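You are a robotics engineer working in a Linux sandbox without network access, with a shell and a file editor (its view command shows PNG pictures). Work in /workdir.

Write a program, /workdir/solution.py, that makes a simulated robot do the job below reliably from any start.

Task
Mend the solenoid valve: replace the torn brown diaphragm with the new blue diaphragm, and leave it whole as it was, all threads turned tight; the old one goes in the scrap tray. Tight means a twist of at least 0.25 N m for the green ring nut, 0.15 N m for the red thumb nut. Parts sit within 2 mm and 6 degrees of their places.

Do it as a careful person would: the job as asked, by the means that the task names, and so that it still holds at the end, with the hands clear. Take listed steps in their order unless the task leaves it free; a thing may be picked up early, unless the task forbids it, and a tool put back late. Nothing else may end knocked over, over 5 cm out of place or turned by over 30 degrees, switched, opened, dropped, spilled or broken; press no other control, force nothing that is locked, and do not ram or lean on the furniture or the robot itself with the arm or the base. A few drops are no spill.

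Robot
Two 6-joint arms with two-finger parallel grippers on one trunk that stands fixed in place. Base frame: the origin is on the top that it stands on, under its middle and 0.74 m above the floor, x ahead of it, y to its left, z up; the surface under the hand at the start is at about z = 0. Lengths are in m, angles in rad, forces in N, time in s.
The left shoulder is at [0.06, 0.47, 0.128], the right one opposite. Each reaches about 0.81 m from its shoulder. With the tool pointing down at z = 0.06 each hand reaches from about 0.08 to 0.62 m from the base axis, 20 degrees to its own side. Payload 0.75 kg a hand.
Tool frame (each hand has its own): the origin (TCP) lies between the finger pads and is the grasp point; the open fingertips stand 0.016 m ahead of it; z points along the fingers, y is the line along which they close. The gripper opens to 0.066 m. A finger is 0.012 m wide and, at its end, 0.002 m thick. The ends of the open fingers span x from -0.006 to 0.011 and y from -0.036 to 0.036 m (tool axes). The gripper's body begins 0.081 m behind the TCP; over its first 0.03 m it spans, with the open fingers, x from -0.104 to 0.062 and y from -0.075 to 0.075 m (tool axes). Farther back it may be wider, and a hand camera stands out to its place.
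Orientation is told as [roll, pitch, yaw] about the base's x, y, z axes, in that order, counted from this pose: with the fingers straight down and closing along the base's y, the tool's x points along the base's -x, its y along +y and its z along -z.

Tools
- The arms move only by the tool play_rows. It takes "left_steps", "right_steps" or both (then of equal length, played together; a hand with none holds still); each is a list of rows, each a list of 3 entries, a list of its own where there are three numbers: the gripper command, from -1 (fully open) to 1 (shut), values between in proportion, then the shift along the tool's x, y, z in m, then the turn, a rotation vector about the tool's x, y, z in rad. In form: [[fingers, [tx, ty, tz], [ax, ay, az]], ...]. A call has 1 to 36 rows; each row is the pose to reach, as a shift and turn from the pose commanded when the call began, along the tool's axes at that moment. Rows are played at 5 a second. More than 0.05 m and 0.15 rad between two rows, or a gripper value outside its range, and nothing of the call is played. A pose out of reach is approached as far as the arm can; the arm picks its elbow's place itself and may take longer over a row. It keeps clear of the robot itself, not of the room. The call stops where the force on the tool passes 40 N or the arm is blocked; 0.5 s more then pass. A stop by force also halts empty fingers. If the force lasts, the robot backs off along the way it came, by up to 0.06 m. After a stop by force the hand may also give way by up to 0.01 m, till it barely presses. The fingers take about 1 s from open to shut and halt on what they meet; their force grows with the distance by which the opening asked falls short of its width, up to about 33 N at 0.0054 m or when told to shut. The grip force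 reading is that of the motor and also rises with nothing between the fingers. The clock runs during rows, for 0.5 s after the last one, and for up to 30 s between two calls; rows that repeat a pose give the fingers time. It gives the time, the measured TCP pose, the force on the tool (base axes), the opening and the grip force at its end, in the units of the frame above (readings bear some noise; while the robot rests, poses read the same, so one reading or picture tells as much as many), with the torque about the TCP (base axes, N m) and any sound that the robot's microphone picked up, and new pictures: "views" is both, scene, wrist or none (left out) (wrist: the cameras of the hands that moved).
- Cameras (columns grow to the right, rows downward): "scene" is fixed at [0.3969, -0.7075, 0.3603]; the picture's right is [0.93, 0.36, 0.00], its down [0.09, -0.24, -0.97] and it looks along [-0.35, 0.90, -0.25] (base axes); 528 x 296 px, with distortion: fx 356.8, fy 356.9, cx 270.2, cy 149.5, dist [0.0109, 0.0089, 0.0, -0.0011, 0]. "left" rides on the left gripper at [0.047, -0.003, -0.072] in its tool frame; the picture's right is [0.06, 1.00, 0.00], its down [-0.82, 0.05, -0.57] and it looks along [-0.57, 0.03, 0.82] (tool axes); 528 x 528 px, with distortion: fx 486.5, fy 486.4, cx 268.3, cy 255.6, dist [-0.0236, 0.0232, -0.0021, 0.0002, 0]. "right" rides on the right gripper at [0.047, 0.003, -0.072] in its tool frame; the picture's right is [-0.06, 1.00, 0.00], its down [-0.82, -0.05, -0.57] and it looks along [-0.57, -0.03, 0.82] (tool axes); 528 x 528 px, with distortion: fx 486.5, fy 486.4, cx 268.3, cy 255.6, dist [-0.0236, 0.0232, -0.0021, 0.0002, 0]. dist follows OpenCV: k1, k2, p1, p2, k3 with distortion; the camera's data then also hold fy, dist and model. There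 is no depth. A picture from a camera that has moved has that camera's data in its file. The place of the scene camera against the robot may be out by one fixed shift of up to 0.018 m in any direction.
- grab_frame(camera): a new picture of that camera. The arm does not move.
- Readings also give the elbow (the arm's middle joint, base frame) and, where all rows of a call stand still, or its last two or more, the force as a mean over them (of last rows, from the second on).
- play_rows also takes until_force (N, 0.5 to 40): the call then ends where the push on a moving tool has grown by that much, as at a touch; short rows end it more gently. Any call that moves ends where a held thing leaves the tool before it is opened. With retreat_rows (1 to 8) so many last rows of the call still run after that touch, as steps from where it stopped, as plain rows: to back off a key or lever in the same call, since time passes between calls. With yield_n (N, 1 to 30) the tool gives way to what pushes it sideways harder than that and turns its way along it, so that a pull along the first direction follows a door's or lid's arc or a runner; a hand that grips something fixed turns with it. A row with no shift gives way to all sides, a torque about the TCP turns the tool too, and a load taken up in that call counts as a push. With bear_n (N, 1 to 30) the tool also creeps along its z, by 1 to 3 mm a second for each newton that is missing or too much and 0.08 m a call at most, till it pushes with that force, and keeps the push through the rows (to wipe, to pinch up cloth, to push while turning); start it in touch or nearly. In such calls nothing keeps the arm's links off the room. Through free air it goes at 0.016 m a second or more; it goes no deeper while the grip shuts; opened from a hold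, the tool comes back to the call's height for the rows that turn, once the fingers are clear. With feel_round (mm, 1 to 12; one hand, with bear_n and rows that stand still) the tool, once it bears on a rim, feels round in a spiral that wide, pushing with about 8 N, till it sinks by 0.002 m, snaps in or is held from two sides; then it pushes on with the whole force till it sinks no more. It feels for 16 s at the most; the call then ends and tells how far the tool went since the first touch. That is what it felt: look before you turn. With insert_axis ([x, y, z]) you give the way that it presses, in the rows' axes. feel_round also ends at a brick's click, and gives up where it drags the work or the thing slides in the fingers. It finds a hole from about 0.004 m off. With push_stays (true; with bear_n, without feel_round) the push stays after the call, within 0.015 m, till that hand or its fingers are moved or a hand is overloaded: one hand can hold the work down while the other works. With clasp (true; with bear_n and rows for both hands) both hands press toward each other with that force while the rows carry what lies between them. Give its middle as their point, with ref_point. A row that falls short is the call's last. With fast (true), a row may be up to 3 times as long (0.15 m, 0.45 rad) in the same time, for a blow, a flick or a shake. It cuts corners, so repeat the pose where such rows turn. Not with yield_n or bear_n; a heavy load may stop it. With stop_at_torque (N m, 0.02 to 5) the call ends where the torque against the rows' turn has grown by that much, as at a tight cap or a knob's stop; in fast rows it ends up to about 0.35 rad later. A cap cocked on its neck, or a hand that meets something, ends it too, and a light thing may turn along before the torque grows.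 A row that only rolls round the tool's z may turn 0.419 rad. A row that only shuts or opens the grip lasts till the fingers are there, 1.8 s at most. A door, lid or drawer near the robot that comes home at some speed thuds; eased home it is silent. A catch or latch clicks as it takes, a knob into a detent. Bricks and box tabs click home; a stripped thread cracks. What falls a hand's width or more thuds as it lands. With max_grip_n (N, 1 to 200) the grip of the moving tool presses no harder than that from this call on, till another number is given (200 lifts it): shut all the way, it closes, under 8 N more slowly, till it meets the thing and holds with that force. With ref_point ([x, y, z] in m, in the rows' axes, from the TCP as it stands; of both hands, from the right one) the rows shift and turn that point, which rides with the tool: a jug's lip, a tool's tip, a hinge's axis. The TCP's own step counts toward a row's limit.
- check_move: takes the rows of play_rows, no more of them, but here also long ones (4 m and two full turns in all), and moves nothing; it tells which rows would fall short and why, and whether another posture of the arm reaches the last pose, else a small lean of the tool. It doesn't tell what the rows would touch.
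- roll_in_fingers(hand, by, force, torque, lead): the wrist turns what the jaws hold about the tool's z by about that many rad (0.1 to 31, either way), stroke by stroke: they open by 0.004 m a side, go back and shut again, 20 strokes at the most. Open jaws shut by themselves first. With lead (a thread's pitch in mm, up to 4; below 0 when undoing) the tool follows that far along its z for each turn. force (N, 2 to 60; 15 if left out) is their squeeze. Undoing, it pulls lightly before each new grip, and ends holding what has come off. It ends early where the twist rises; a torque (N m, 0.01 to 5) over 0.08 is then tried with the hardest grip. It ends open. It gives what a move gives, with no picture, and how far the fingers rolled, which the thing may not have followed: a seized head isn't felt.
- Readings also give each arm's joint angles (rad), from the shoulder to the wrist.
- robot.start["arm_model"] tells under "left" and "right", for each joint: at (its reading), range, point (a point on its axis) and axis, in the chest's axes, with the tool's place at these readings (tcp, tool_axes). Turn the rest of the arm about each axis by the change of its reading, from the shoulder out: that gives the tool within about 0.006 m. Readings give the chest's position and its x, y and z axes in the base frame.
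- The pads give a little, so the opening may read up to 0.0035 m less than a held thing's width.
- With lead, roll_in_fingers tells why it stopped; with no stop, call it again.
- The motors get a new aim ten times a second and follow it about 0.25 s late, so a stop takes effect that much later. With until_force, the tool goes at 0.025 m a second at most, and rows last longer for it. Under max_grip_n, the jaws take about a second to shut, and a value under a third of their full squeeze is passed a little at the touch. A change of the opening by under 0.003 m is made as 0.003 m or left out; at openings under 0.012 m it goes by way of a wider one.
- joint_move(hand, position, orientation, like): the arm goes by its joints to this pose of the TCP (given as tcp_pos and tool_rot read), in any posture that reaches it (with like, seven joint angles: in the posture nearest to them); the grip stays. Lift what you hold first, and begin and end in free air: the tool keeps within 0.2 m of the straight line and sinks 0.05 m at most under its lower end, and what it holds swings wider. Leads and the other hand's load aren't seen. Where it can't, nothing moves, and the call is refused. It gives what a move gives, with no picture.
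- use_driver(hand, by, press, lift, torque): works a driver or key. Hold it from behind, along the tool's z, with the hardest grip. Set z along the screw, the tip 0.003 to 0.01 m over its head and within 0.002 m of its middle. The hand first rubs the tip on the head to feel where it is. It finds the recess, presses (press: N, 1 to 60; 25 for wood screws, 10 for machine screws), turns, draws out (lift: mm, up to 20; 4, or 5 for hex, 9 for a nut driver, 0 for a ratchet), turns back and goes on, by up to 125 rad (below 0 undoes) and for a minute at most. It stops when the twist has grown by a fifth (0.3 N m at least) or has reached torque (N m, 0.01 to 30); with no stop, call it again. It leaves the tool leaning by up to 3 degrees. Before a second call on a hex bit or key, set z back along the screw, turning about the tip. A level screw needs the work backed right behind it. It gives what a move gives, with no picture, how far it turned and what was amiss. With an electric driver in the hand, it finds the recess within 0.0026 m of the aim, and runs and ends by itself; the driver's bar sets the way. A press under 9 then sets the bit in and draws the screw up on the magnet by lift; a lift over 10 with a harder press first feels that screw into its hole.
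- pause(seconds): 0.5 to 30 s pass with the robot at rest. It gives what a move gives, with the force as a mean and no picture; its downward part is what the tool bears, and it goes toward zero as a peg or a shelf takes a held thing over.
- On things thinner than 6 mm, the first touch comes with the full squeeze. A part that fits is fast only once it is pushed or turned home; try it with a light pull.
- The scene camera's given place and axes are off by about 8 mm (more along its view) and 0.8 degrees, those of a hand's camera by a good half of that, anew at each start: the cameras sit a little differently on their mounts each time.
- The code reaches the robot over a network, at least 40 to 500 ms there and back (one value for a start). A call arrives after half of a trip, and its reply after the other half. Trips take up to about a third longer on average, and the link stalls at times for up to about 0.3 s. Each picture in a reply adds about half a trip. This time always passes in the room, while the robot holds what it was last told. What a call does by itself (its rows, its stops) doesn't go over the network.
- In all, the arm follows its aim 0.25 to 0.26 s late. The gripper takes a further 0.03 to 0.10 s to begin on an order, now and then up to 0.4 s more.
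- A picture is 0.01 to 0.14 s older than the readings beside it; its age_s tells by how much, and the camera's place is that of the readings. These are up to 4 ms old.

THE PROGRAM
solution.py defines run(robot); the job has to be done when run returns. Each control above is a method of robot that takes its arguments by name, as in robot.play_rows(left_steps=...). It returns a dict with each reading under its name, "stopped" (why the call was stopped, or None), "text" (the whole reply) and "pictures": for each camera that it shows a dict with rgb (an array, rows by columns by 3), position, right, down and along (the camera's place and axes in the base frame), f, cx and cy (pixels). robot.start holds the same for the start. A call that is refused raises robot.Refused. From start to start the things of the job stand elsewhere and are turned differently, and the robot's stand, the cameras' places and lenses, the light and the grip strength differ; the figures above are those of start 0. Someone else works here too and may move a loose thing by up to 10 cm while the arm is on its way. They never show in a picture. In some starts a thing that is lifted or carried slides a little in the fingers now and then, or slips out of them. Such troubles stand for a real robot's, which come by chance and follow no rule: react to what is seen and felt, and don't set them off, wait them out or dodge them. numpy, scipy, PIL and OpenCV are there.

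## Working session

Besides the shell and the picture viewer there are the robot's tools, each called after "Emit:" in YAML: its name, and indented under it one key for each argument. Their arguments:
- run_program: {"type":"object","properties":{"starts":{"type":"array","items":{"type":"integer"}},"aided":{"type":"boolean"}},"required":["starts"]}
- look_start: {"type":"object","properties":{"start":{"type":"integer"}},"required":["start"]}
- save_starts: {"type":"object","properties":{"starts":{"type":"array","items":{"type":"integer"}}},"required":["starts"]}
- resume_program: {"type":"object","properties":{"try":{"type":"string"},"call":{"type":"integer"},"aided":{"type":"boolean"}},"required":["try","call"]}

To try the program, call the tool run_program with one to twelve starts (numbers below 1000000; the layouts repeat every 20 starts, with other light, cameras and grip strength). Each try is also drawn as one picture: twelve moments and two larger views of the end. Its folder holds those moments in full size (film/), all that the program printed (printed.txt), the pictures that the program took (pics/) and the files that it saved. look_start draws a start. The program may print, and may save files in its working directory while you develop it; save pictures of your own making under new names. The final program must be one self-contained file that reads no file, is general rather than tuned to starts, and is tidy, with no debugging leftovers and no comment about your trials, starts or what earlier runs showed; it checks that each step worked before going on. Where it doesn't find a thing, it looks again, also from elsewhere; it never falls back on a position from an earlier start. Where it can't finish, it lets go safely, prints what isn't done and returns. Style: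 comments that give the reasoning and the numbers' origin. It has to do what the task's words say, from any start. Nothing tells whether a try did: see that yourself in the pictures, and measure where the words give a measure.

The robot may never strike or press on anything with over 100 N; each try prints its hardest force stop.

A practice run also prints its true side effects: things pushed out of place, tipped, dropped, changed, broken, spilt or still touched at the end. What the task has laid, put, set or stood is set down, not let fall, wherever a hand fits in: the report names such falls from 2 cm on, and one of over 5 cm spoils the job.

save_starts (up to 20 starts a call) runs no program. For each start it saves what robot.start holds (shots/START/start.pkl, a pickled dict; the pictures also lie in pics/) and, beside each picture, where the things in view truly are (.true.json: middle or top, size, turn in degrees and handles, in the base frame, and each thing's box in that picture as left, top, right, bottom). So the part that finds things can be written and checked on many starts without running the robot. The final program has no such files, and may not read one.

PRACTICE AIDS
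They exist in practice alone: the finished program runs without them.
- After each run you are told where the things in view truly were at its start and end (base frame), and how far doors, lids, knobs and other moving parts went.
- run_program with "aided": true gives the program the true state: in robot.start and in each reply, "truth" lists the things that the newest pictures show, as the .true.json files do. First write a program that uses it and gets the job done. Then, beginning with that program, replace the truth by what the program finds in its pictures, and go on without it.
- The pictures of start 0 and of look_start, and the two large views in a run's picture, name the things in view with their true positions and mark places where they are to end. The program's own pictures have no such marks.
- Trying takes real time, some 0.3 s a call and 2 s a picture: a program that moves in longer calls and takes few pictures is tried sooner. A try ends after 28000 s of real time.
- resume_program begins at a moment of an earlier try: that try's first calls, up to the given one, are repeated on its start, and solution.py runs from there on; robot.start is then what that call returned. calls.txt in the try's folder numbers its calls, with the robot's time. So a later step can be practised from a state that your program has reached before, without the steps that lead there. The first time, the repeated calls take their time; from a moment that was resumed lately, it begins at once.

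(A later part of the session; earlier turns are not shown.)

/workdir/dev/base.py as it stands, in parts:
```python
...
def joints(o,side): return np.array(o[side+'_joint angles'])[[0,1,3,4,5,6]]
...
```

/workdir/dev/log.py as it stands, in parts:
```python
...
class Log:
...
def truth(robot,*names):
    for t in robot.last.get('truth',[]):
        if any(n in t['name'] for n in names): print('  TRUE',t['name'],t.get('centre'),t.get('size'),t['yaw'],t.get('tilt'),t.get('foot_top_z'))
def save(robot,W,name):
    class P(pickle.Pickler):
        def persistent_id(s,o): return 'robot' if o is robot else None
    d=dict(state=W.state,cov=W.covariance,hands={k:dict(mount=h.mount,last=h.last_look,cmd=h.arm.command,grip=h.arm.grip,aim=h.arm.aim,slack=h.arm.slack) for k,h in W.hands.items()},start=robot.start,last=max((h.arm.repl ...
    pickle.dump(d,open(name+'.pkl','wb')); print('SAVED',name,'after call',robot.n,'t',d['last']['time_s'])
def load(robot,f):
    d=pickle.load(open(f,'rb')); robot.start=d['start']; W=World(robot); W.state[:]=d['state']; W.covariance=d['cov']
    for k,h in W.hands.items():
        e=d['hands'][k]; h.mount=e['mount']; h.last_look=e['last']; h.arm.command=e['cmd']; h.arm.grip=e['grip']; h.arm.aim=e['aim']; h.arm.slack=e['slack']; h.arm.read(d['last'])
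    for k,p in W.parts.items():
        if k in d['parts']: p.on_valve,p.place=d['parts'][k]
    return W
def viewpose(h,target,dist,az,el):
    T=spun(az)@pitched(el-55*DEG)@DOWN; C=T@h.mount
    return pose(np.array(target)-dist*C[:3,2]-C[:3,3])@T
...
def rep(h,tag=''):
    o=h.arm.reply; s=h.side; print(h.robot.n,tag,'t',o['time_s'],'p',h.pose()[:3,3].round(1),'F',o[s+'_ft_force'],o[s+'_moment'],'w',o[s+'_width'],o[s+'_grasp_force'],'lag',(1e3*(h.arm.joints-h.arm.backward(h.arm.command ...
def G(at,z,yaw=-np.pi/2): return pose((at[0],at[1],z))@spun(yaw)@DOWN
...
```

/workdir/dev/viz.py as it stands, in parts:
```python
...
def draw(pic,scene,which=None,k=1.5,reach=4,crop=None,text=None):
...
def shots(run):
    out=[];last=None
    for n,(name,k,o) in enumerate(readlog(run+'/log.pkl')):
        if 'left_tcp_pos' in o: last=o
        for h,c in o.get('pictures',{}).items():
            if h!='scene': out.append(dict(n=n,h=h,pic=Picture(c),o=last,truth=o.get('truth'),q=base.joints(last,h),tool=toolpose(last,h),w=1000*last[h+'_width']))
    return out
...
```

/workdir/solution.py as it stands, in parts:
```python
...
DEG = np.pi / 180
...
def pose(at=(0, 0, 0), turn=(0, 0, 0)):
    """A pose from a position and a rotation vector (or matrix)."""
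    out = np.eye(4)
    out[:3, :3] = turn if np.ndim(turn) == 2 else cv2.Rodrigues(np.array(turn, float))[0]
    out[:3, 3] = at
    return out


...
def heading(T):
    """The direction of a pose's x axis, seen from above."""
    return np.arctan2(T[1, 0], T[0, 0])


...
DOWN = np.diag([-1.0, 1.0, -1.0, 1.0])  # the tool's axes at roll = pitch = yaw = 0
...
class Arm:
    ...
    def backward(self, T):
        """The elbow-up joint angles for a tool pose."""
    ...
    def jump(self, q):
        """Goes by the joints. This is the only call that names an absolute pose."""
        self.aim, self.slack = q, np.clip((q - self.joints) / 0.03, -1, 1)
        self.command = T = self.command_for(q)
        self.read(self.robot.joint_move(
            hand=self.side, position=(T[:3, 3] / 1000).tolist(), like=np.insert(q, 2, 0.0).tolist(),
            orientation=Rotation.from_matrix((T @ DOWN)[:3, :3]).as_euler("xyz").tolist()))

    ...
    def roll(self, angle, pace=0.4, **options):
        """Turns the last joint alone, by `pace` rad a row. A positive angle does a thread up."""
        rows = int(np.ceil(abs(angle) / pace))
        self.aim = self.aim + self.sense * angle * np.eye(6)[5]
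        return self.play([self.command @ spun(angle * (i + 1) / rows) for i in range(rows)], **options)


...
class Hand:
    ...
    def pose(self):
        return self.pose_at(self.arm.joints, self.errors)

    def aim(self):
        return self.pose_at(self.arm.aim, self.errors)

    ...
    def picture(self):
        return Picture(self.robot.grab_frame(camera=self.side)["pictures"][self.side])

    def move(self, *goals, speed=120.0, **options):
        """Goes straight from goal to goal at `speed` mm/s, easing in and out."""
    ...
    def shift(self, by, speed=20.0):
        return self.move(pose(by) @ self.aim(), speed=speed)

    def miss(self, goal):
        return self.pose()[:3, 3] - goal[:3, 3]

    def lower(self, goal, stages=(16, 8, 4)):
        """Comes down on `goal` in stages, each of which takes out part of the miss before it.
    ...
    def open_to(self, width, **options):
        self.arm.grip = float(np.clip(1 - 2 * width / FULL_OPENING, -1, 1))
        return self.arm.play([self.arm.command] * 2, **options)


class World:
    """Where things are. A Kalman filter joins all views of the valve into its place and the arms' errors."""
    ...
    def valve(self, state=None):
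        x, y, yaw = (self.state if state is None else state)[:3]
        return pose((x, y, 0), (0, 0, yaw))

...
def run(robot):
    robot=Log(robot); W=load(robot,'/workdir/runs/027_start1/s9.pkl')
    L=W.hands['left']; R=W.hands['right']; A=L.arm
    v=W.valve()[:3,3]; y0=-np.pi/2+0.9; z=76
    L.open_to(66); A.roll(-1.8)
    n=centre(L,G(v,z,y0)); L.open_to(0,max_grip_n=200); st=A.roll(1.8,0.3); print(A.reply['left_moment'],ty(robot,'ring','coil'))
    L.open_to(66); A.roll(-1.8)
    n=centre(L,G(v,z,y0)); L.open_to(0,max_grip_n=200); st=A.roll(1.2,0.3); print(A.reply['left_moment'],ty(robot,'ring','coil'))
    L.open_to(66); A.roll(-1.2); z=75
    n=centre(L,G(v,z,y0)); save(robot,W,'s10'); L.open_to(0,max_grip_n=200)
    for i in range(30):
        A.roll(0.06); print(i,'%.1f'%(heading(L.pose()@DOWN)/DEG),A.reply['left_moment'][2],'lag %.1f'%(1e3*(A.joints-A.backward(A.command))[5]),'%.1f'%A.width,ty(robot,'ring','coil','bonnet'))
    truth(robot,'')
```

```bash
cd /workdir && head -20 runs/028_start1/printed.txt; cat runs/027_start1/printed.txt | tail -12
```

```text
[0.82, -0.23, 0.11] [(19.0, 0.057), (-92.0, 0.097)]
[0.81, 0.14, 0.44] [(-47.0, 0.056), (-92.0, 0.097)]
SAVED s10 after call 15 t 856.2
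0 63.2 0.51 lag 35.2 59.9 [(-49.0, 0.056), (-92.0, 0.097), (-92.0, 0.061)]
1 60.7 0.74 lag 51.8 59.9 [(-51.0, 0.056), (-92.0, 0.097), (-92.0, 0.061)]
2 56.8 0.59 lag 43.4 59.9 [(-52.0, 0.056), (-92.0, 0.097), (-92.0, 0.061)]
3 52.9 0.51 lag 34.9 59.1 [(-52.0, 0.056), (-92.0, 0.097), (-92.0, 0.061)]
4 50.4 0.68 lag 48.1 59.1 [(-52.0, 0.056), (-92.0, 0.097), (-92.0, 0.061)]
5 47.7 0.88 lag 60.4 58.8 [(-53.0, 0.056), (-92.0, 0.097), (-92.0, 0.061)]
6 44.9 1.1 lag 72.1 59.1 [(-54.0, 0.056), (-92.0, 0.097), (-92.0, 0.061)]
7 41.1 0.98 lag 67.8 59.4 [(-55.0, 0.056), (-92.0, 0.097), (-92.0, 0.061)]
8 37.4 0.95 lag 63.9 59.6 [(-55.0, 0.056), (-92.0, 0.097), (-92.0, 0.061)]
9 32.1 0.41 lag 35.8 59.1 [(-55.0, 0.056), (-92.0, 0.097), (-92.0, 0.061)]
10 28.9 0.57 lag 38.6 58.5 [(-55.0, 0.056), (-92.0, 0.097), (-92.0, 0.061)]
11 26.1 0.77 lag 52.0 58.8 [(-55.0, 0.056), (-92.0, 0.097), (-92.0, 0.061)]
12 20.8 0.29 lag 23.5 57.7 [(-55.0, 0.056), (-92.0, 0.097), (-92.0, 0.061)]
13 17.7 0.49 lag 32.5 56.3 [(-55.0, 0.056), (-92.0, 0.097), (-92.0, 0.061)]
14 14.4 0.49 lag 35.3 55.7 [(-55.0, 0.056), (-92.0, 0.097), (-92.0, 0.061)]
15 12.0 0.85 lag 55.1 54.9 [(-55.0, 0.056), (-93.0, 0.097), (-92.0, 0.061)]
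16 11.8 1.55 lag 110.1 54.9 [(-55.0, 0.056), (-93.0, 0.097), (-93.0, 0.061)]
  TRUE solenoid coil [0.251, -0.009, 0.11] [0.052, 0.031, 0.026] -90.0 0 [0.097, 0.124]
  TRUE green ring nut [0.25, 0.0, 0.068] [0.061, 0.061, 0.018] -41.0 0 [0.059, 0.077]
67  t 825.2 p [248.6  -0.5  78.4] F [0.1, -5.1, 2.5] [0.17, 0.2, 0.07] w 0.0596 32.3 lag [ 3. 11. 10.  7. -4. 13.]
  TRUE valve spring [0.252, 0.0, 0.084] [0.018, 0.017, 0.019] -89.0 0 [0.074, 0.093]
  TRUE solenoid coil [0.251, -0.009, 0.11] [0.052, 0.031, 0.026] -90.0 0 [0.097, 0.124]
  TRUE green ring nut [0.25, 0.0, 0.067] [0.061, 0.061, 0.018] -145.0 0 [0.058, 0.076]
74  t 834.2 p [248.9  -0.2  77.1] F [-1.5, 2.7, 5.0] [0.11, -0.13, 0.07] w 0.0591 32.5 lag [-1.  1. 11. -4.  3. 10.]
  TRUE valve spring [0.252, 0.0, 0.084] [0.018, 0.017, 0.019] -89.0 0 [0.074, 0.093]
  TRUE solenoid coil [0.251, -0.009, 0.11] [0.052, 0.031, 0.026] -90.0 0 [0.097, 0.124]
  TRUE green ring nut [0.25, 0.0, 0.066] [0.061, 0.061, 0.018] 122.0 0 [0.057, 0.075]
 cal right 0.4 0.81 462 [ 0.1 -0.2 -0. ] [-0.04 -0.02  0.03]
SAVED s9 after call 77 t 837.0
```

View /workdir/runs/028_start1/film.png

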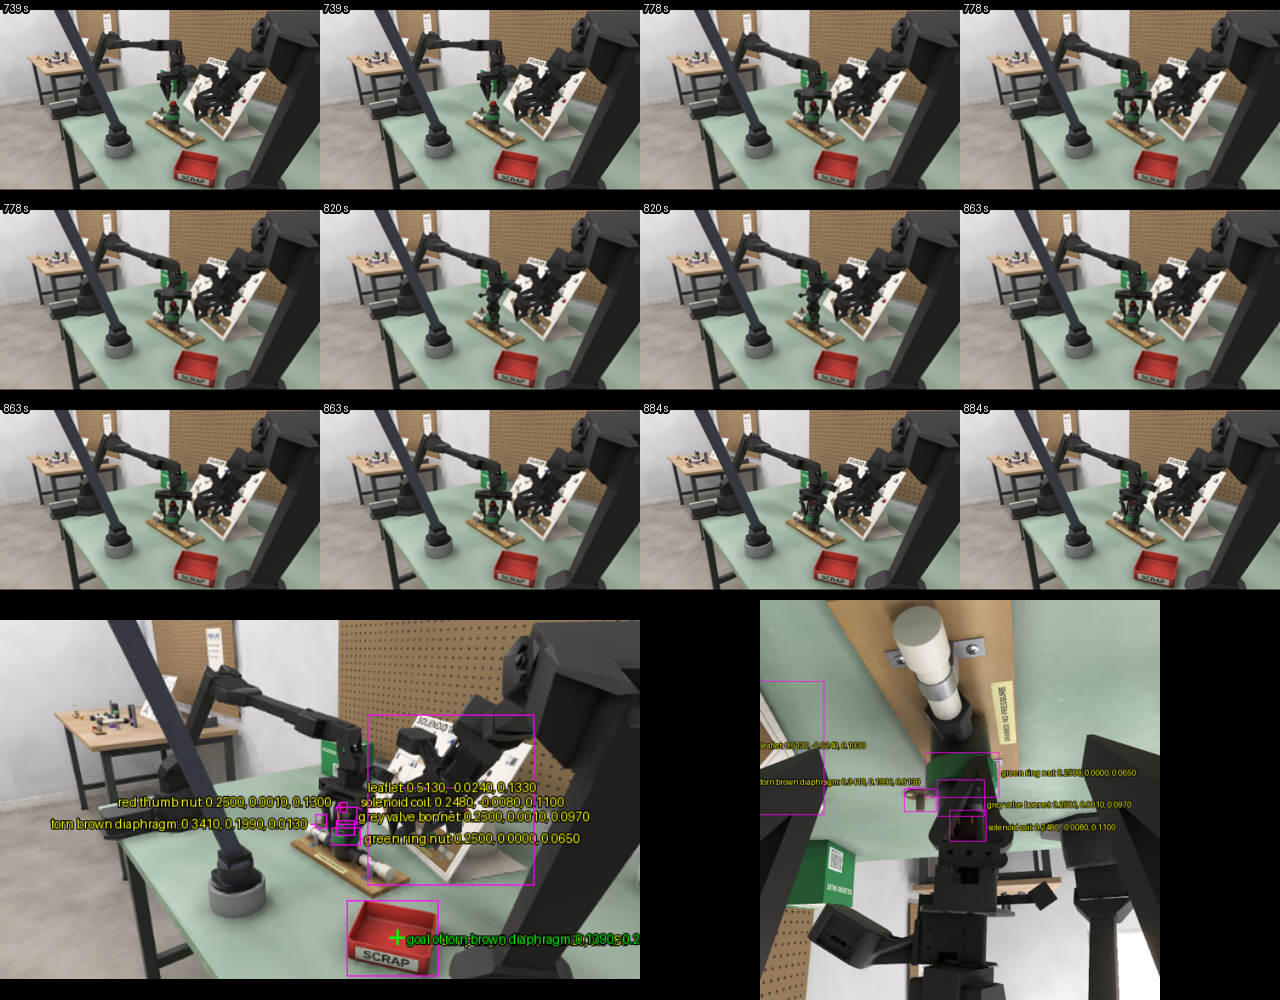

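```bash
cd /workdir && cat >> dev/log.py <<'E'
def ty(robot,*names):
    return [(t['yaw'],t.get('foot_top_z',[0])[0]) for n in names for t in robot.last.get('truth',[]) if n in t['name']]
E
cat > dev/e18.py <<'E'
def run(robot):
    robot=Log(robot); W=load(robot,'/workdir/runs/028_start1/s10.pkl')
    L=W.hands['left']; R=W.hands['right']; A=L.arm
    v=W.valve()[:3,3]; y0=-np.pi/2+0.9; z=76
    def show(i): print(i,'%.1f'%(heading(L.pose()@DOWN)/DEG),A.reply['left_moment'][2],'lag %.1f'%(1e3*(A.joints-A.backward(A.command))[5]),'%.1f'%A.width,ty(robot,'ring','bonnet','coil','thumb'))
    L.open_to(0,max_grip_n=200)
    for i in range(30):
        A.roll(0.02); show(i)
        if A.reply['left_moment'][2]>0.6: break
    A.roll(-0.035); show(-1)
    L.open_to(66); L.shift((0,0,90),50); L.open_to(40); L.move(G(v,165)); L.lower(G(v,141)); save(robot,W,'s11'); L.open_to(0); rep(L)
    for i in range(25):
        A.roll(0.015 if i<12 else 0.04); show(i)
    L.open_to(50); L.shift((0,0,50),50)
    truth(robot,'')
E
cat src/*.py dev/log.py dev/e18.py > solution.py
```

```text
(no output)
```

Emit:
resume_program:
  try: "runs/028_start1"
  call: 600
  aided: true

```text
start 1: the program ran to its end; ended at 905 s after 44 calls; force stops 0; side effects: none; picture: runs/029_start1/film.png
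truly, at the start (base frame, m): new blue diaphragm middle [0.289, 0.274, 0.013], turned 39.0 degrees; grey valve bonnet middle [0.25, 0.0, 0.097], turned -90.0 degrees; solenoid coil middle [0.25, -0.009, 0.11], turned -90.0 degrees; green ring nut middle [0.25, 0.0, 0.065], turned -90.0 degrees; red thumb nut middle [0.25, 0.0, 0.13], turned -90.0 degrees; scrap tray top [0.139, -0.252, 0.004], turned -56.0 degrees; leaflet middle [0.513, -0.024, 0.133], turned -110.0 degrees; scrap tray middle [0.139, -0.252, 0.018], turned -56.0 degrees
truly, at the end (base frame, m): grey valve bonnet middle [0.25, 0.001, 0.097], turned -92.0 degrees; solenoid coil middle [0.25, -0.009, 0.11], turned -92.0 degrees; green ring nut middle [0.25, 0.0, 0.065], turned -51.0 degrees; red thumb nut middle [0.25, 0.001, 0.13], turned -92.0 degrees; torn brown diaphragm middle [0.341, 0.199, 0.013], turned -91.0 degrees; scrap tray top [0.139, -0.252, 0.004], turned -56.0 degrees; scrap tray middle [0.139, -0.252, 0.018], turned -56.0 degrees; leaflet middle [0.513, -0.024, 0.133], turned -110.0 degrees
-92.0, 0.061), (-92.0, 0.097), (-92.0, 0.123)]
7 -95.8 0.29 lag 21.9 30.8 [(-51.0, 0.056), (-92.0, 0.061), (-92.0, 0.097), (-92.0, 0.123)]
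8 -96.4 0.3 lag 27.2 30.8 [(-51.0, 0.056), (-92.0, 0.061), (-92.0, 0.097), (-92.0, 0.123)]
9 -97.6 0.28 lag 20.8 30.8 [(-51.0, 0.056), (-92.0, 0.061), (-92.0, 0.097), (-92.0, 0.123)]
10 -98.4 0.26 lag 19.2 30.8 [(-51.0, 0.056), (-92.0, 0.061), (-92.0, 0.097), (-92.0, 0.123)]
11 -99.7 0.14 lag 12.1 31.1 [(-51.0, 0.056), (-92.0, 0.061), (-92.0, 0.097), (-92.0, 0.123)]
12 -101.9 0.19 lag 13.0 31.1 [(-51.0, 0.056), (-92.0, 0.061), (-92.0, 0.097), (-92.0, 0.123)]
13 -104.2 0.19 lag 13.2 31.1 [(-51.0, 0.056), (-92.0, 0.061), (-92.0, 0.097), (-92.0, 0.123)]
14 -107.1 -0.12 lag 1.0 30.8 [(-51.0, 0.056), (-92.0, 0.061), (-92.0, 0.097), (-92.0, 0.123)]
15 -109.6 -0.08 lag -2.9 30.2 [(-51.0, 0.056), (-92.0, 0.061), (-92.0, 0.097), (-92.0, 0.123)]
16 -111.7 -0.09 lag -1.5 29.7 [(-51.0, 0.056), (-92.0, 0.061), (-92.0, 0.097), (-92.0, 0.123)]
17 -113.5 -0.04 lag 8.4 29.4 [(-51.0, 0.056), (-92.0, 0.061), (-92.0, 0.097), (-92.0, 0.123)]
18 -115.6 0.07 lag 9.7 29.1 [(-51.0, 0.056), (-92.0, 0.061), (-92.0, 0.097), (-92.0, 0.123)]
19 -118.0 -0.01 lag 6.3 29.1 [(-51.0, 0.056), (-92.0, 0.061), (-92.0, 0.097), (-92.0, 0.123)]
20 -120.3 0.08 lag 5.5 28.8 [(-51.0, 0.056), (-92.0, 0.061), (-92.0, 0.097), (-92.0, 0.123)]
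21 -122.4 0.07 lag 7.8 28.6 [(-51.0, 0.056), (-92.0, 0.061), (-92.0, 0.097), (-92.0, 0.123)]
22 -124.9 -0.13 lag -5.7 11.5 [(-51.0, 0.056), (-92.0, 0.061), (-92.0, 0.097), (-92.0, 0.123)]
STOPPED 40 stopped in row 1 (left hand): the held thing left the tool; the commanded pose is now the measured one
23 -124.6 0.02 lag 0.1 0.0 [(-51.0, 0.056), (-92.0, 0.061), (-92.0, 0.097), (-92.0, 0.123)]
24 -126.6 0.04 lag 5.1 0.0 [(-51.0, 0.056), (-92.0, 0.061), (-92.0, 0.097), (-92.0, 0.123)]
  TRUE grey valve bonnet [0.25, 0.001, 0.097] [0.052, 0.052, 0.071] -92.0 0 [0.061, 0.132]
  TRUE solenoid coil [0.25, -0.009, 0.11] [0.052, 0.031, 0.026] -92.0 0 [0.097, 0.123]
  TRUE green ring nut [0.25, 0.0, 0.065] [0.061, 0.061, 0.018] -51.0 0 [0.056, 0.074]
  TRUE red thumb nut [0.25, 0.001, 0.13] [0.025, 0.024, 0.013] -92.0 0 [0.123, 0.136]
  TRUE torn brown diaphragm [0.341, 0.199, 0.013] [0.044, 0.044, 0.026] -91.0 0 [0.0, 0.026]
  TRUE scrap tray None [0.108, 0.098] -56.0 None None
  TRUE scrap tray [0.139, -0.252, 0.018] [0.12, 0.11, 0.035] -56.0 0 [0.0, 0.035]
  TRUE leaflet [0.513, -0.024, 0.133] [0.42, 0.193, 0.265] -110.0 0 [0.0, 0.265]
```

```bash
cd /workdir && head -18 runs/029_start1/printed.txt | cut -c1-170; grep -n "142\|thumb" dev/e[3-9].py | head -20
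```

```text
0 64.7 0.27 lag 21.7 59.9 [(-48.0, 0.056), (-92.0, 0.061), (-92.0, 0.097), (-92.0, 0.123)]
1 64.3 0.42 lag 34.8 59.9 [(-48.0, 0.056), (-92.0, 0.061), (-92.0, 0.097), (-92.0, 0.123)]
2 63.0 0.51 lag 31.4 59.9 [(-49.0, 0.056), (-92.0, 0.061), (-92.0, 0.097), (-92.0, 0.123)]
3 62.4 0.6 lag 41.9 59.9 [(-50.0, 0.056), (-92.0, 0.061), (-92.0, 0.097), (-92.0, 0.123)]
4 61.5 0.7 lag 46.2 59.9 [(-51.0, 0.056), (-92.0, 0.061), (-92.0, 0.097), (-92.0, 0.123)]
-1 61.4 0.15 lag 9.2 59.9 [(-51.0, 0.056), (-92.0, 0.061), (-92.0, 0.097), (-92.0, 0.123)]
SAVED s11 after call 15 t 879.5
16  t 880.6 p [248.8   0.5 137.7] F [6.8, -21.8, 5.0] [0.29, 0.21, -0.07] w 0.0305 33.1 lag [ 3. 26. 17.  0. -7. -0.]
0 -90.9 -0.02 lag 3.1 30.5 [(-51.0, 0.056), (-92.0, 0.061), (-92.0, 0.097), (-92.0, 0.123)]
1 -91.6 0.08 lag 6.1 30.5 [(-51.0, 0.056), (-92.0, 0.061), (-92.0, 0.097), (-92.0, 0.123)]
2 -92.3 0.13 lag 9.3 30.5 [(-51.0, 0.056), (-92.0, 0.061), (-92.0, 0.097), (-92.0, 0.123)]
3 -92.9 0.18 lag 13.3 30.5 [(-51.0, 0.056), (-92.0, 0.061), (-92.0, 0.097), (-92.0, 0.123)]
4 -93.4 0.19 lag 18.8 30.5 [(-51.0, 0.056), (-92.0, 0.061), (-92.0, 0.097), (-92.0, 0.123)]
5 -94.4 0.22 lag 16.5 30.8 [(-51.0, 0.056), (-92.0, 0.061), (-92.0, 0.097), (-92.0, 0.123)]
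6 -95.2 0.29 lag 18.5 30.8 [(-51.0, 0.056), (-92.0, 0.061), (-92.0, 0.097), (-92.0, 0.123)]
7 -95.8 0.29 lag 21.9 30.8 [(-51.0, 0.056), (-92.0, 0.061), (-92.0, 0.097), (-92.0, 0.123)]
8 -96.4 0.3 lag 27.2 30.8 [(-51.0, 0.056), (-92.0, 0.061), (-92.0, 0.097), (-92.0, 0.123)]
9 -97.6 0.28 lag 20.8 30.8 [(-51.0, 0.056), (-92.0, 0.061), (-92.0, 0.097), (-92.0, 0.123)]
dev/e5.py:8:    g=G(142,-2.3)
dev/e5.py:12:        roll(L,-d); rep(L); truth(robot,'thumb')
dev/e5.py:13:    look(W,R); truth(robot,'thumb','coil','bonnet')
dev/e5.py:15:        L.open_to(34); roll(L,1.5,0.4); L.open_to(0); roll(L,-1.5,0.3); rep(L); look(W,R); truth(robot,'thumb','coil','bonnet')
dev/e6.py:8:        L.open_to(34); roll(L,3.0,0.4); rep(L); L.open_to(0); roll(L,-3.0,0.4); rep(L); truth(robot,'thumb','coil')
dev/e7.py:8:        roll(L,-0.8,0.4); up=pull(L); rep(L,'up %.1f'%up); truth(robot,'thumb')
dev/e7.py:13:    L.move(G(P,185),G(P,50)); look(W,L,cal=False); L.move(G(P,22),speed=20); rep(L); truth(robot,'thumb'); L.open_to(40); L.move(G(P,60)); look(W,L,cal=False); truth(robot,'thumb')
```

```bash
cd /workdir && cat > dev/e19.py <<'E'
def run(robot):
    robot=Log(robot); W=load(robot,'/workdir/runs/029_start1/s11.pkl')
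    L=W.hands['left']; R=W.hands['right']; A=L.arm
    v=W.valve()[:3,3]; y0=-np.pi/2+0.9; z=76
    def show(i): print(i,'%.1f'%(heading(L.pose()@DOWN)/DEG),A.reply['left_moment'][2],'lag %.1f'%(1e3*(A.joints-A.backward(A.command))[5]),'%.1f'%A.width,[a for a,b in ty(robot,'ring','bonnet','coil','thumb')])
    rep(L)
    L.move(G(v,180)); L.lower(G(v,142)); rep(L);  L.open_to(0); rep(L)
    for i in range(25):
        A.roll(0.015 if i<16 else 0.04); show(i)
    L.open_to(50); L.shift((0,0,50),50)
E
cat src/*.py dev/log.py dev/e19.py > solution.py
```

```text
(no output)
```

Emit:
resume_program:
  try: "runs/029_start1"
  call: 615
  aided: true

```text
start 1: the program ran to its end; ended at 910 s after 33 calls; force stops 0; side effects: none; picture: runs/030_start1/film.png
truly, at the start (base frame, m): new blue diaphragm middle [0.289, 0.274, 0.013], turned 39.0 degrees; grey valve bonnet middle [0.25, 0.0, 0.097], turned -90.0 degrees; solenoid coil middle [0.25, -0.009, 0.11], turned -90.0 degrees; green ring nut middle [0.25, 0.0, 0.065], turned -90.0 degrees; red thumb nut middle [0.25, 0.0, 0.13], turned -90.0 degrees; scrap tray top [0.139, -0.252, 0.004], turned -56.0 degrees; leaflet middle [0.513, -0.024, 0.133], turned -110.0 degrees; scrap tray middle [0.139, -0.252, 0.018], turned -56.0 degrees
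truly, at the end (base frame, m): grey valve bonnet middle [0.25, 0.001, 0.097], turned -93.0 degrees; solenoid coil middle [0.249, -0.008, 0.11], turned -93.0 degrees; green ring nut middle [0.25, 0.0, 0.065], turned -51.0 degrees; red thumb nut middle [0.25, 0.001, 0.13], turned -107.0 degrees; torn brown diaphragm middle [0.341, 0.199, 0.013], turned -91.0 degrees; scrap tray top [0.139, -0.252, 0.004], turned -56.0 degrees; scrap tray middle [0.139, -0.252, 0.018], turned -56.0 degrees; leaflet middle [0.513, -0.024, 0.133], turned -110.0 degrees
0  t 879.5 p [249.6   0.6 138.1] F [6.6, -20.7, 5.8] [0.39, 0.15, 0.05] w 0.04 0.1 lag [ 2. 27. 15. -2. -6.  6.]
5  t 886.0 p [250.4   0.4 141.6] F [3.0, -5.3, 7.1] [0.37, 0.18, 0.02] w 0.04 0.0 lag [-7.  2.  6. -1.  3. -3.]
6  t 887.3 p [248.8  -0.7 140.7] F [2.5, -6.3, 9.2] [0.4, 0.31, 0.0] w 0.023 32.9 lag [-4.  3.  7.  1. -1. -4.]
0 -90.0 0.17 lag 10.4 23.0 [-51.0, -92.0, -92.0, -92.0]
1 -90.6 0.24 lag 14.6 23.0 [-51.0, -92.0, -92.0, -92.0]
2 -91.2 0.24 lag 20.9 23.0 [-51.0, -92.0, -92.0, -92.0]
3 -92.1 0.29 lag 18.8 23.0 [-51.0, -92.0, -92.0, -92.0]
4 -92.8 0.39 lag 22.3 23.0 [-51.0, -92.0, -92.0, -92.0]
5 -93.3 0.36 lag 28.6 23.0 [-51.0, -92.0, -92.0, -93.0]
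6 -94.2 0.35 lag 28.2 23.0 [-51.0, -92.0, -92.0, -94.0]
7 -95.1 0.38 lag 28.3 23.0 [-51.0, -92.0, -92.0, -94.0]
8 -95.7 0.39 lag 31.7 23.0 [-51.0, -92.0, -92.0, -95.0]
9 -96.5 0.39 lag 32.7 23.0 [-51.0, -92.0, -92.0, -95.0]
10 -97.2 0.4 lag 36.4 23.0 [-51.0, -92.0, -92.0, -96.0]
11 -98.3 0.43 lag 31.6 23.0 [-51.0, -92.0, -92.0, -97.0]
12 -99.0 0.45 lag 34.6 23.0 [-51.0, -92.0, -92.0, -97.0]
13 -99.9 0.48 lag 33.9 23.0 [-51.0, -92.0, -92.0, -98.0]
14 -100.7 0.48 lag 34.9 23.0 [-51.0, -92.0, -93.0, -99.0]
15 -101.4 0.55 lag 37.8 23.0 [-51.0, -93.0, -93.0, -99.0]
16 -104.1 0.47 lag 31.5 23.0 [-51.0, -93.0, -93.0, -100.0]
17 -106.1 0.58 lag 36.6 23.0 [-51.0, -93.0, -93.0, -102.0]
18 -108.0 0.61 lag 41.9 23.0 [-51.0, -93.0, -93.0, -104.0]
19 -110.3 0.59 lag 42.7 23.0 [-51.0, -93.0, -93.0, -105.0]
20 -112.5 0.56 lag 43.2 23.0 [-51.0, -93.0, -93.0, -107.0]
21 -115.2 0.51 lag 36.3 23.2 [-51.0, -93.0, -93.0, -107.0]
22 -117.5 0.52 lag 35.7 23.5 [-51.0, -93.0, -93.0, -107.0]
23 -119.9 0.47 lag 32.1 23.5 [-51.0, -93.0, -93.0, -107.0]
24 -122.1 0.44 lag 33.2 23.8 [-51.0, -93.0, -93.0, -107.0]
```

```bash
cd /workdir && python3 - <<'E'
import pickle,numpy as np,json,glob
for s in range(20):
    d=pickle.load(open(f'shots/{s}/start.pkl','rb'))
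    T={}
    for f in glob.glob(f'shots/{s}/**/*.true.json',recursive=True):
        j=json.load(open(f)); j=j if isinstance(j,list) else j.get('things',j)
        for t in j: T[t['name']]=t
    g=lambda n:(T[n].get('centre') or T[n].get('middle') or T[n].get('top'))[:2] if n in T else None
    print(s,np.round(d['left_tcp_pos'],2),np.round(d['right_tcp_pos'],2),np.round(d['arm_model']['left']['point'][1],3),np.round(d['pictures']['scene']['position'],2),g('green ring nut'),g('scrap tray'),g('new blue diaphragm'),g('leaflet'))
print(d['arm_model']['left']['range'])
E
sed -n 1,30p dev/base.py; du -sh runs
```

```text
0 [0.31 0.18 0.28] [ 0.27 -0.1   0.28] [0.06 0.47 0.  ] [ 0.4  -0.71  0.36] [0.15, 0.0] [0.112, 0.259] [0.134, -0.232] None
1 [0.32 0.15 0.28] [ 0.27 -0.1   0.28] [0.06 0.47 0.  ] [-0.28 -0.62  0.42] [0.25, 0.0] [0.139, -0.252] [0.289, 0.274] [0.513, -0.024]
2 [0.3  0.2  0.28] [ 0.28 -0.08  0.28] [0.06 0.47 0.  ] [-0.36 -0.46  0.42] [0.2, 0.05] [0.25, -0.178] [0.324, 0.136] [0.532, -0.066]
3 [0.32 0.26 0.28] [ 0.29 -0.04  0.28] [0.06 0.47 0.  ] [ 0.13 -0.78  0.38] [0.2, 0.05] [0.198, -0.231] [0.185, 0.276] [0.457, 0.063]
4 [0.4  0.44 0.28] [ 0.3  -0.47  0.33] [0.06 0.47 0.  ] [0.09 0.87 0.4 ] [0.3, 0.15] None [0.137, 0.047] [0.621, 0.097]
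5 [0.29 0.31 0.31] [ 0.3  -0.47  0.33] [0.06 0.47 0.  ] [-0.43  0.54  0.35] [0.3, 0.15] None [0.14, 0.049] [0.487, 0.041]
6 [0.3  0.19 0.31] [ 0.27 -0.1   0.28] [0.06 0.47 0.  ] [ 0.63 -0.6   0.53] [0.1, 0.0] [0.092, 0.25] [0.231, -0.167] None
7 [0.28 0.09 0.28] [ 0.3  -0.19  0.28] [0.06 0.47 0.  ] [-0.44 -0.46  0.52] [0.2, -0.05] [0.274, -0.266] [0.246, 0.247] [0.475, 0.085]
8 [0.29 0.2  0.28] [ 0.27 -0.1   0.28] [0.06 0.47 0.  ] [-0.12 -0.77  0.45] [0.3, 0.05] [0.302, -0.174] [0.075, 0.18] [0.661, -0.05]
9 [0.27 0.39 0.28] [ 0.3  -0.47  0.33] [0.06 0.47 0.  ] [0.7  0.63 0.42] [0.15, 0.1] [0.015, 0.251] [0.109, -0.155] None
10 [0.31 0.17 0.28] [ 0.27 -0.1   0.28] [0.06 0.47 0.  ] [-0.75 -0.72  0.42] [0.3, 0.05] [0.392, -0.192] [0.131, 0.183] [0.615, 0.165]
11 [0.27 0.1  0.28] [ 0.31 -0.17  0.28] [0.06 0.47 0.  ] [-0.46  0.44  0.54] [0.15, 0.0] [0.108, -0.244] [0.259, 0.254] [0.502, 0.001]
12 [0.28 0.09 0.28] [ 0.33 -0.14  0.28] [0.06 0.47 0.  ] [-0.55 -0.44  0.39] [0.25, 0.0] [0.222, -0.262] [0.114, 0.223] [0.581, -0.11]
13 [0.32 0.31 0.34] [ 0.3  -0.47  0.33] [0.06 0.47 0.  ] [-0.41 -0.75  0.5 ] [0.3, 0.15] [0.228, -0.108] [0.137, 0.185] [0.517, 0.281]
14 [0.29 0.2  0.31] [ 0.27 -0.1   0.31] [0.06 0.47 0.  ] [-0.29  0.62  0.43] [0.3, 0.05] [0.305, -0.177] [0.126, 0.172] None
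15 [0.33 0.26 0.28] [ 0.28 -0.07  0.28] [0.06 0.47 0.  ] [0.81 0.66 0.38] [0.15, 0.0] [0.134, 0.251] [0.321, -0.021] None
16 [0.32 0.16 0.28] [ 0.27 -0.11  0.28] [0.06 0.47 0.  ] [0.73 1.01 0.41] [0.15, 0.0] [0.09, 0.229] [0.196, -0.224] None
17 [0.33 0.32 0.28] [ 0.29 -0.05  0.28] [0.06 0.47 0.  ] [-0.37  0.53  0.53] [0.25, 0.1] [0.238, -0.171] [0.156, 0.188] [0.498, 0.13]
18 [0.31 0.18 0.31] [ 0.27 -0.1   0.28] [0.06 0.47 0.  ] [-0.33  0.59  0.4 ] [0.3, 0.05] [0.236, -0.166] [0.154, 0.166] [0.673, -0.084]
19 [0.31 0.16 0.28] [ 0.26 -0.13  0.31] [0.06 0.47 0.  ] [-0.6  -0.72  0.64] [0.25, 0.0] [0.137, -0.237] [0.198, 0.253] [0.524, 0.022]
[[-3.05433, 3.05433], [-1.81514, 1.22173], [0.0, 0.0], [0.03491, 3.10669], [-3.05433, 3.05433], [-1.8326, 2.19911], [-3.05433, 3.05433]]
import numpy as np, pickle, time, os
from scipy.spatial.transform import Rotation as Rot
R0=np.diag([-1.,1,-1])
def rpy2R(r): return Rot.from_euler('xyz',r).as_matrix()@R0
def R2rpy(R): return Rot.from_matrix(R@R0).as_euler('xyz')
def rv(v): return Rot.from_rotvec(v).as_matrix()
def Rz(a): return rv([0,0,a])
class Log:
    def __init__(s,robot):
        s.r=robot; s.start=robot.start; s.Refused=robot.Refused; s.f=open('log.pkl','wb'); s.n=0
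        pickle.dump(('start',{},robot.start),s.f)
    def __getattr__(s,name):
        def f(**k):
            try: o=getattr(s.r,name)(**k)
            except s.Refused as e:
                print('REFUSED',name,e); raise
            s.n+=1
            pickle.dump((name,k,o),s.f); s.f.flush()
            return o
        return f
class Arm:
    def __init__(s,robot,side):
        s.r=robot; s.side=side; s.g=-1; s.take(robot.start); s.cp=s.p.copy(); s.cR=s.R.copy(); s.verbose=False
    def take(s,o):
        s.o=o
        if s.side+'_tcp_pos' in o:
            s.p=np.array(o[s.side+'_tcp_pos']); s.R=rpy2R(o[s.side+'_tool_rot'])
        return o
    def jm(s,p,R,**k):
        o=s.r.joint_move(hand=s.side,position=[float(x) for x in p],orientation=[float(x) for x in R2rpy(R)],**k)
522M	runs
```

```bash
cd /workdir && df -h . | tail -1; cat > dev/e20.py <<'E'
def run(robot):
    robot=Log(robot); W=World(robot)
    def over(h,r,az,el):
        az=-np.sign(h.arm.shoulder[1])*az*DEG
        return viewpose(h,np.r_[h.arm.shoulder[:2]+r*np.array([np.cos(az),np.sin(az)]),390],0,az,el*DEG)
    for h in W.hands.values():
        h.arm.jump(h.arm.joints)
        a=h.aim(); a[2,3]=320
        h.move(a,over(h,160,20,65),speed=200)
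    for h in W.hands.values():
        for v in ((160,30,70),(170,80,70),(350,82,65),(350,58,65),(350,34,65)):
            h.move(over(h,*v),speed=200); h.picture(); print(h.side,h.miss(over(h,*v)).round(),h.arm.joints.round(2)) if abs(h.miss(over(h,*v))).max()>6 else 0
        h.move(over(h,160,20,65),speed=200)
E
cat src/*.py dev/log.py dev/e20.py > solution.py
```

```text
/dev/vda        252G  3.0G   79G   4% /
```

Emit:
run_program:
  starts: [0,1,2,3,4,5,6,7,8,9]
  aided: true

```text
start 0: the program ran to its end; ended at 47 s after 26 calls; force stops 0; side effects: none; picture: runs/031_start0/film.png
truly, at the start (base frame, m): new blue diaphragm middle [0.134, -0.232, 0.013], turned -95.0 degrees; grey valve bonnet middle [0.15, 0.0, 0.097], turned 90.0 degrees; solenoid coil middle [0.15, 0.009, 0.11], turned 90.0 degrees; green ring nut middle [0.15, 0.0, 0.065], turned 90.0 degrees; red thumb nut middle [0.15, 0.0, 0.13], turned 90.0 degrees; scrap tray middle [0.112, 0.259, 0.018], turned 74.0 degrees
truly, at the end (base frame, m): new blue diaphragm middle [0.134, -0.232, 0.013], turned -95.0 degrees; grey valve bonnet middle [0.15, 0.0, 0.097], turned 90.0 degrees; solenoid coil middle [0.15, 0.009, 0.11], turned 90.0 degrees; green ring nut middle [0.15, 0.0, 0.065], turned 90.0 degrees; red thumb nut middle [0.15, 0.0, 0.13], turned 90.0 degrees; scrap tray middle [0.112, 0.259, 0.018], turned 74.0 degrees

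start 1: the program ran to its end; ended at 36 s after 26 calls; force stops 0; side effects: none; picture: runs/031_start1/film.png
truly, at the start (base frame, m): new blue diaphragm middle [0.289, 0.274, 0.013], turned 39.0 degrees; grey valve bonnet middle [0.25, 0.0, 0.097], turned -90.0 degrees; solenoid coil middle [0.25, -0.009, 0.11], turned -90.0 degrees; green ring nut middle [0.25, 0.0, 0.065], turned -90.0 degrees; red thumb nut middle [0.25, 0.0, 0.13], turned -90.0 degrees; scrap tray top [0.139, -0.252, 0.004], turned -56.0 degrees; leaflet middle [0.513, -0.024, 0.133], turned -110.0 degrees; scrap tray middle [0.139, -0.252, 0.018], turned -56.0 degrees
truly, at the end (base frame, m): new blue diaphragm middle [0.289, 0.274, 0.013], turned 39.0 degrees; grey valve bonnet middle [0.25, 0.0, 0.097], turned -90.0 degrees; solenoid coil middle [0.25, -0.009, 0.11], turned -90.0 degrees; green ring nut middle [0.25, 0.0, 0.065], turned -90.0 degrees; red thumb nut middle [0.25, 0.0, 0.13], turned -90.0 degrees; scrap tray top [0.139, -0.252, 0.004], turned -56.0 degrees; scrap tray middle [0.139, -0.252, 0.018], turned -56.0 degrees

start 2: the program ran to its end; ended at 44 s after 26 calls; force stops 0; side effects: none; picture: runs/031_start2/film.png
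truly, at the start (base frame, m): new blue diaphragm middle [0.324, 0.136, 0.013], turned -22.0 degrees; grey valve bonnet middle [0.2, 0.05, 0.097], turned -90.0 degrees; solenoid coil middle [0.2, 0.041, 0.11], turned -90.0 degrees; green ring nut middle [0.2, 0.05, 0.065], turned -90.0 degrees; red thumb nut middle [0.2, 0.05, 0.13], turned -90.0 degrees; scrap tray top [0.25, -0.178, 0.004], turned -71.0 degrees; scrap tray middle [0.25, -0.178, 0.018], turned -71.0 degrees; leaflet middle [0.532, -0.066, 0.133], turned -104.0 degrees
truly, at the end (base frame, m): new blue diaphragm middle [0.324, 0.136, 0.013], turned -22.0 degrees; grey valve bonnet middle [0.2, 0.05, 0.097], turned -90.0 degrees; solenoid coil middle [0.2, 0.041, 0.11], turned -90.0 degrees; green ring nut middle [0.2, 0.05, 0.065], turned -90.0 degrees; red thumb nut middle [0.2, 0.05, 0.13], turned -90.0 degrees; scrap tray top [0.25, -0.178, 0.004], turned -71.0 degrees; scrap tray middle [0.25, -0.178, 0.018], turned -71.0 degrees

start 3: the program ran to its end; ended at 37 s after 26 calls; force stops 0; side effects: none; picture: runs/031_start3/film.png
truly, at the start (base frame, m): new blue diaphragm middle [0.185, 0.276, 0.013], turned -102.0 degrees; grey valve bonnet middle [0.2, 0.05, 0.097], turned -90.0 degrees; solenoid coil middle [0.2, 0.041, 0.11], turned -90.0 degrees; green ring nut middle [0.2, 0.05, 0.065], turned -90.0 degrees; red thumb nut middle [0.2, 0.05, 0.13], turned -90.0 degrees; scrap tray top [0.198, -0.231, 0.004], turned -113.0 degrees; leaflet middle [0.457, 0.063, 0.133], turned -80.0 degrees; scrap tray middle [0.198, -0.231, 0.018], turned -113.0 degrees
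truly, at the end (base frame, m): new blue diaphragm middle [0.185, 0.276, 0.013], turned -102.0 degrees; grey valve bonnet middle [0.2, 0.05, 0.097], turned -90.0 degrees; solenoid coil middle [0.2, 0.041, 0.11], turned -90.0 degrees; green ring nut middle [0.2, 0.05, 0.065], turned -90.0 degrees; red thumb nut middle [0.2, 0.05, 0.13], turned -90.0 degrees; scrap tray top [0.198, -0.231, 0.004], turned -113.0 degrees; scrap tray middle [0.198, -0.231, 0.018], turned -113.0 degrees

start 4: the program ran to its end; ended at 38 s after 26 calls; force stops 0; side effects: none; picture: runs/031_start4/film.png
truly, at the start (base frame, m): new blue diaphragm middle [0.137, 0.047, 0.013], turned -46.0 degrees; grey valve bonnet middle [0.3, 0.15, 0.097], turned -90.0 degrees; solenoid coil middle [0.3, 0.141, 0.11], turned -90.0 degrees; green ring nut middle [0.3, 0.15, 0.065], turned -90.0 degrees; red thumb nut middle [0.3, 0.15, 0.13], turned -90.0 degrees; valve box middle [0.715, 0.65, 0.065], turned -96.0 degrees; leaflet middle [0.621, 0.097, 0.133], turned -96.0 degrees
truly, at the end (base frame, m): new blue diaphragm middle [0.137, 0.047, 0.013], turned -46.0 degrees; grey valve bonnet middle [0.3, 0.15, 0.097], turned -90.0 degrees; solenoid coil middle [0.3, 0.141, 0.11], turned -90.0 degrees; green ring nut middle [0.3, 0.15, 0.065], turned -90.0 degrees; red thumb nut middle [0.3, 0.15, 0.13], turned -90.0 degrees; scrap tray middle [0.335, -0.101, 0.018], turned -58.0 degrees

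start 5: the program ran to its end; ended at 36 s after 26 calls; force stops 0; side effects: none; picture: runs/031_start5/film.png
truly, at the start (base frame, m): new blue diaphragm middle [0.14, 0.049, 0.013], turned -165.0 degrees; grey valve bonnet middle [0.3, 0.15, 0.097], turned -90.0 degrees; solenoid coil middle [0.3, 0.141, 0.11], turned -90.0 degrees; green ring nut middle [0.3, 0.15, 0.065], turned -90.0 degrees; red thumb nut middle [0.3, 0.15, 0.13], turned -90.0 degrees; leaflet middle [0.487, 0.041, 0.133], turned -91.0 degrees
truly, at the end (base frame, m): new blue diaphragm middle [0.14, 0.049, 0.013], turned -165.0 degrees; grey valve bonnet middle [0.3, 0.15, 0.097], turned -90.0 degrees; solenoid coil middle [0.3, 0.141, 0.11], turned -90.0 degrees; green ring nut middle [0.3, 0.15, 0.065], turned -90.0 degrees; red thumb nut middle [0.3, 0.15, 0.13], turned -90.0 degrees; scrap tray middle [0.241, -0.085, 0.018], turned -75.0 degrees

start 6: the program ran to its end; ended at 37 s after 26 calls; force stops 0; side effects: none; picture: runs/031_start6/film.png
truly, at the start (base frame, m): new blue diaphragm middle [0.231, -0.167, 0.013], turned 92.0 degrees; grey valve bonnet middle [0.1, 0.0, 0.097], turned 90.0 degrees; solenoid coil middle [0.1, 0.009, 0.11], turned 90.0 degrees; green ring nut middle [0.1, 0.0, 0.065], turned 90.0 degrees; red thumb nut middle [0.1, 0.0, 0.13], turned 90.0 degrees; scrap tray middle [0.092, 0.25, 0.018], turned 106.0 degrees
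truly, at the end (base frame, m): new blue diaphragm middle [0.231, -0.167, 0.013], turned 92.0 degrees; grey valve bonnet middle [0.1, 0.0, 0.097], turned 90.0 degrees; solenoid coil middle [0.1, 0.009, 0.11], turned 90.0 degrees; green ring nut middle [0.1, 0.0, 0.065], turned 90.0 degrees; red thumb nut middle [0.1, 0.0, 0.13], turned 90.0 degrees; scrap tray middle [0.092, 0.25, 0.018], turned 106.0 degrees

start 7: the program ran to its end; ended at 39 s after 26 calls; force stops 0; side effects: none; picture: runs/031_start7/film.png
truly, at the start (base frame, m): new blue diaphragm middle [0.246, 0.247, 0.013], turned -46.0 degrees; grey valve bonnet middle [0.2, -0.05, 0.097], turned -90.0 degrees; solenoid coil middle [0.2, -0.059, 0.11], turned -90.0 degrees; green ring nut middle [0.2, -0.05, 0.065], turned -90.0 degrees; red thumb nut middle [0.2, -0.05, 0.13], turned -90.0 degrees; scrap tray top [0.274, -0.266, 0.004], turned -128.0 degrees; leaflet middle [0.475, 0.085, 0.133], turned -107.0 degrees; scrap tray middle [0.274, -0.266, 0.018], turned -128.0 degrees
truly, at the end (base frame, m): new blue diaphragm middle [0.246, 0.247, 0.013], turned -46.0 degrees; grey valve bonnet middle [0.2, -0.05, 0.097], turned -90.0 degrees; solenoid coil middle [0.2, -0.059, 0.11], turned -90.0 degrees; green ring nut middle [0.2, -0.05, 0.065], turned -90.0 degrees; red thumb nut middle [0.2, -0.05, 0.13], turned -90.0 degrees; scrap tray top [0.274, -0.266, 0.004], turned -128.0 degrees; scrap tray middle [0.274, -0.266, 0.018], turned -128.0 degrees; valve box middle [0.615, 0.45, 0.065], turned -96.0 degrees

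start 8: the program ran to its end; ended at 37 s after 26 calls; force stops 0; side effects: none; picture: runs/031_start8/film.png
truly, at the start (base frame, m): new blue diaphragm middle [0.075, 0.18, 0.013], turned 34.0 degrees; grey valve bonnet middle [0.3, 0.05, 0.097], turned -90.0 degrees; solenoid coil middle [0.3, 0.041, 0.11], turned -90.0 degrees; green ring nut middle [0.3, 0.05, 0.065], turned -90.0 degrees; red thumb nut middle [0.3, 0.05, 0.13], turned -90.0 degrees; scrap tray top [0.302, -0.174, 0.004], turned -80.0 degrees; scrap tray middle [0.302, -0.174, 0.018], turned -80.0 degrees; leaflet middle [0.661, -0.05, 0.133], turned -93.0 degrees
truly, at the end (base frame, m): new blue diaphragm middle [0.075, 0.18, 0.013], turned 34.0 degrees; grey valve bonnet middle [0.3, 0.05, 0.097], turned -90.0 degrees; solenoid coil middle [0.3, 0.041, 0.11], turned -90.0 degrees; green ring nut middle [0.3, 0.05, 0.065], turned -90.0 degrees; red thumb nut middle [0.3, 0.05, 0.13], turned -90.0 degrees; scrap tray top [0.302, -0.174, 0.004], turned -80.0 degrees; scrap tray middle [0.302, -0.174, 0.018], turned -80.0 degrees

start 9: the program ran to its end; ended at 39 s after 26 calls; force stops 0; side effects: none; picture: runs/031_start9/film.png
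truly, at the start (base frame, m): new blue diaphragm middle [0.109, -0.155, 0.013], turned -118.0 degrees; grey valve bonnet middle [0.15, 0.1, 0.097], turned 90.0 degrees; solenoid coil middle [0.15, 0.109, 0.11], turned 90.0 degrees; green ring nut middle [0.15, 0.1, 0.065], turned 90.0 degrees; red thumb nut middle [0.15, 0.1, 0.13], turned 90.0 degrees; scrap tray top [0.015, 0.251, 0.004], turned 91.0 degrees; scrap tray middle [0.015, 0.251, 0.018], turned 91.0 degrees
truly, at the end (base frame, m): new blue diaphragm middle [0.109, -0.155, 0.013], turned -118.0 degrees; grey valve bonnet middle [0.15, 0.1, 0.097], turned 90.0 degrees; solenoid coil middle [0.15, 0.109, 0.11], turned 90.0 degrees; green ring nut middle [0.15, 0.1, 0.065], turned 90.0 degrees; red thumb nut middle [0.15, 0.1, 0.13], turned 90.0 degrees; scrap tray top [0.015, 0.251, 0.004], turned 91.0 degrees; scrap tray middle [0.015, 0.251, 0.018], turned 91.0 degrees
```

```bash
cd /workdir && cat > dev/sv1.py <<'E'
from viz import *
ims=[]
for s in map(int,sys.argv[1:]):
    S=shots('/workdir/runs/031_start%d'%s)
    ims+=[draw(x['pic'],[],k=0.55) for x in S[2:]]
show(ims,5)
E
cd dev && python3 sv1.py 5 6
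```

```text
(no output)
```

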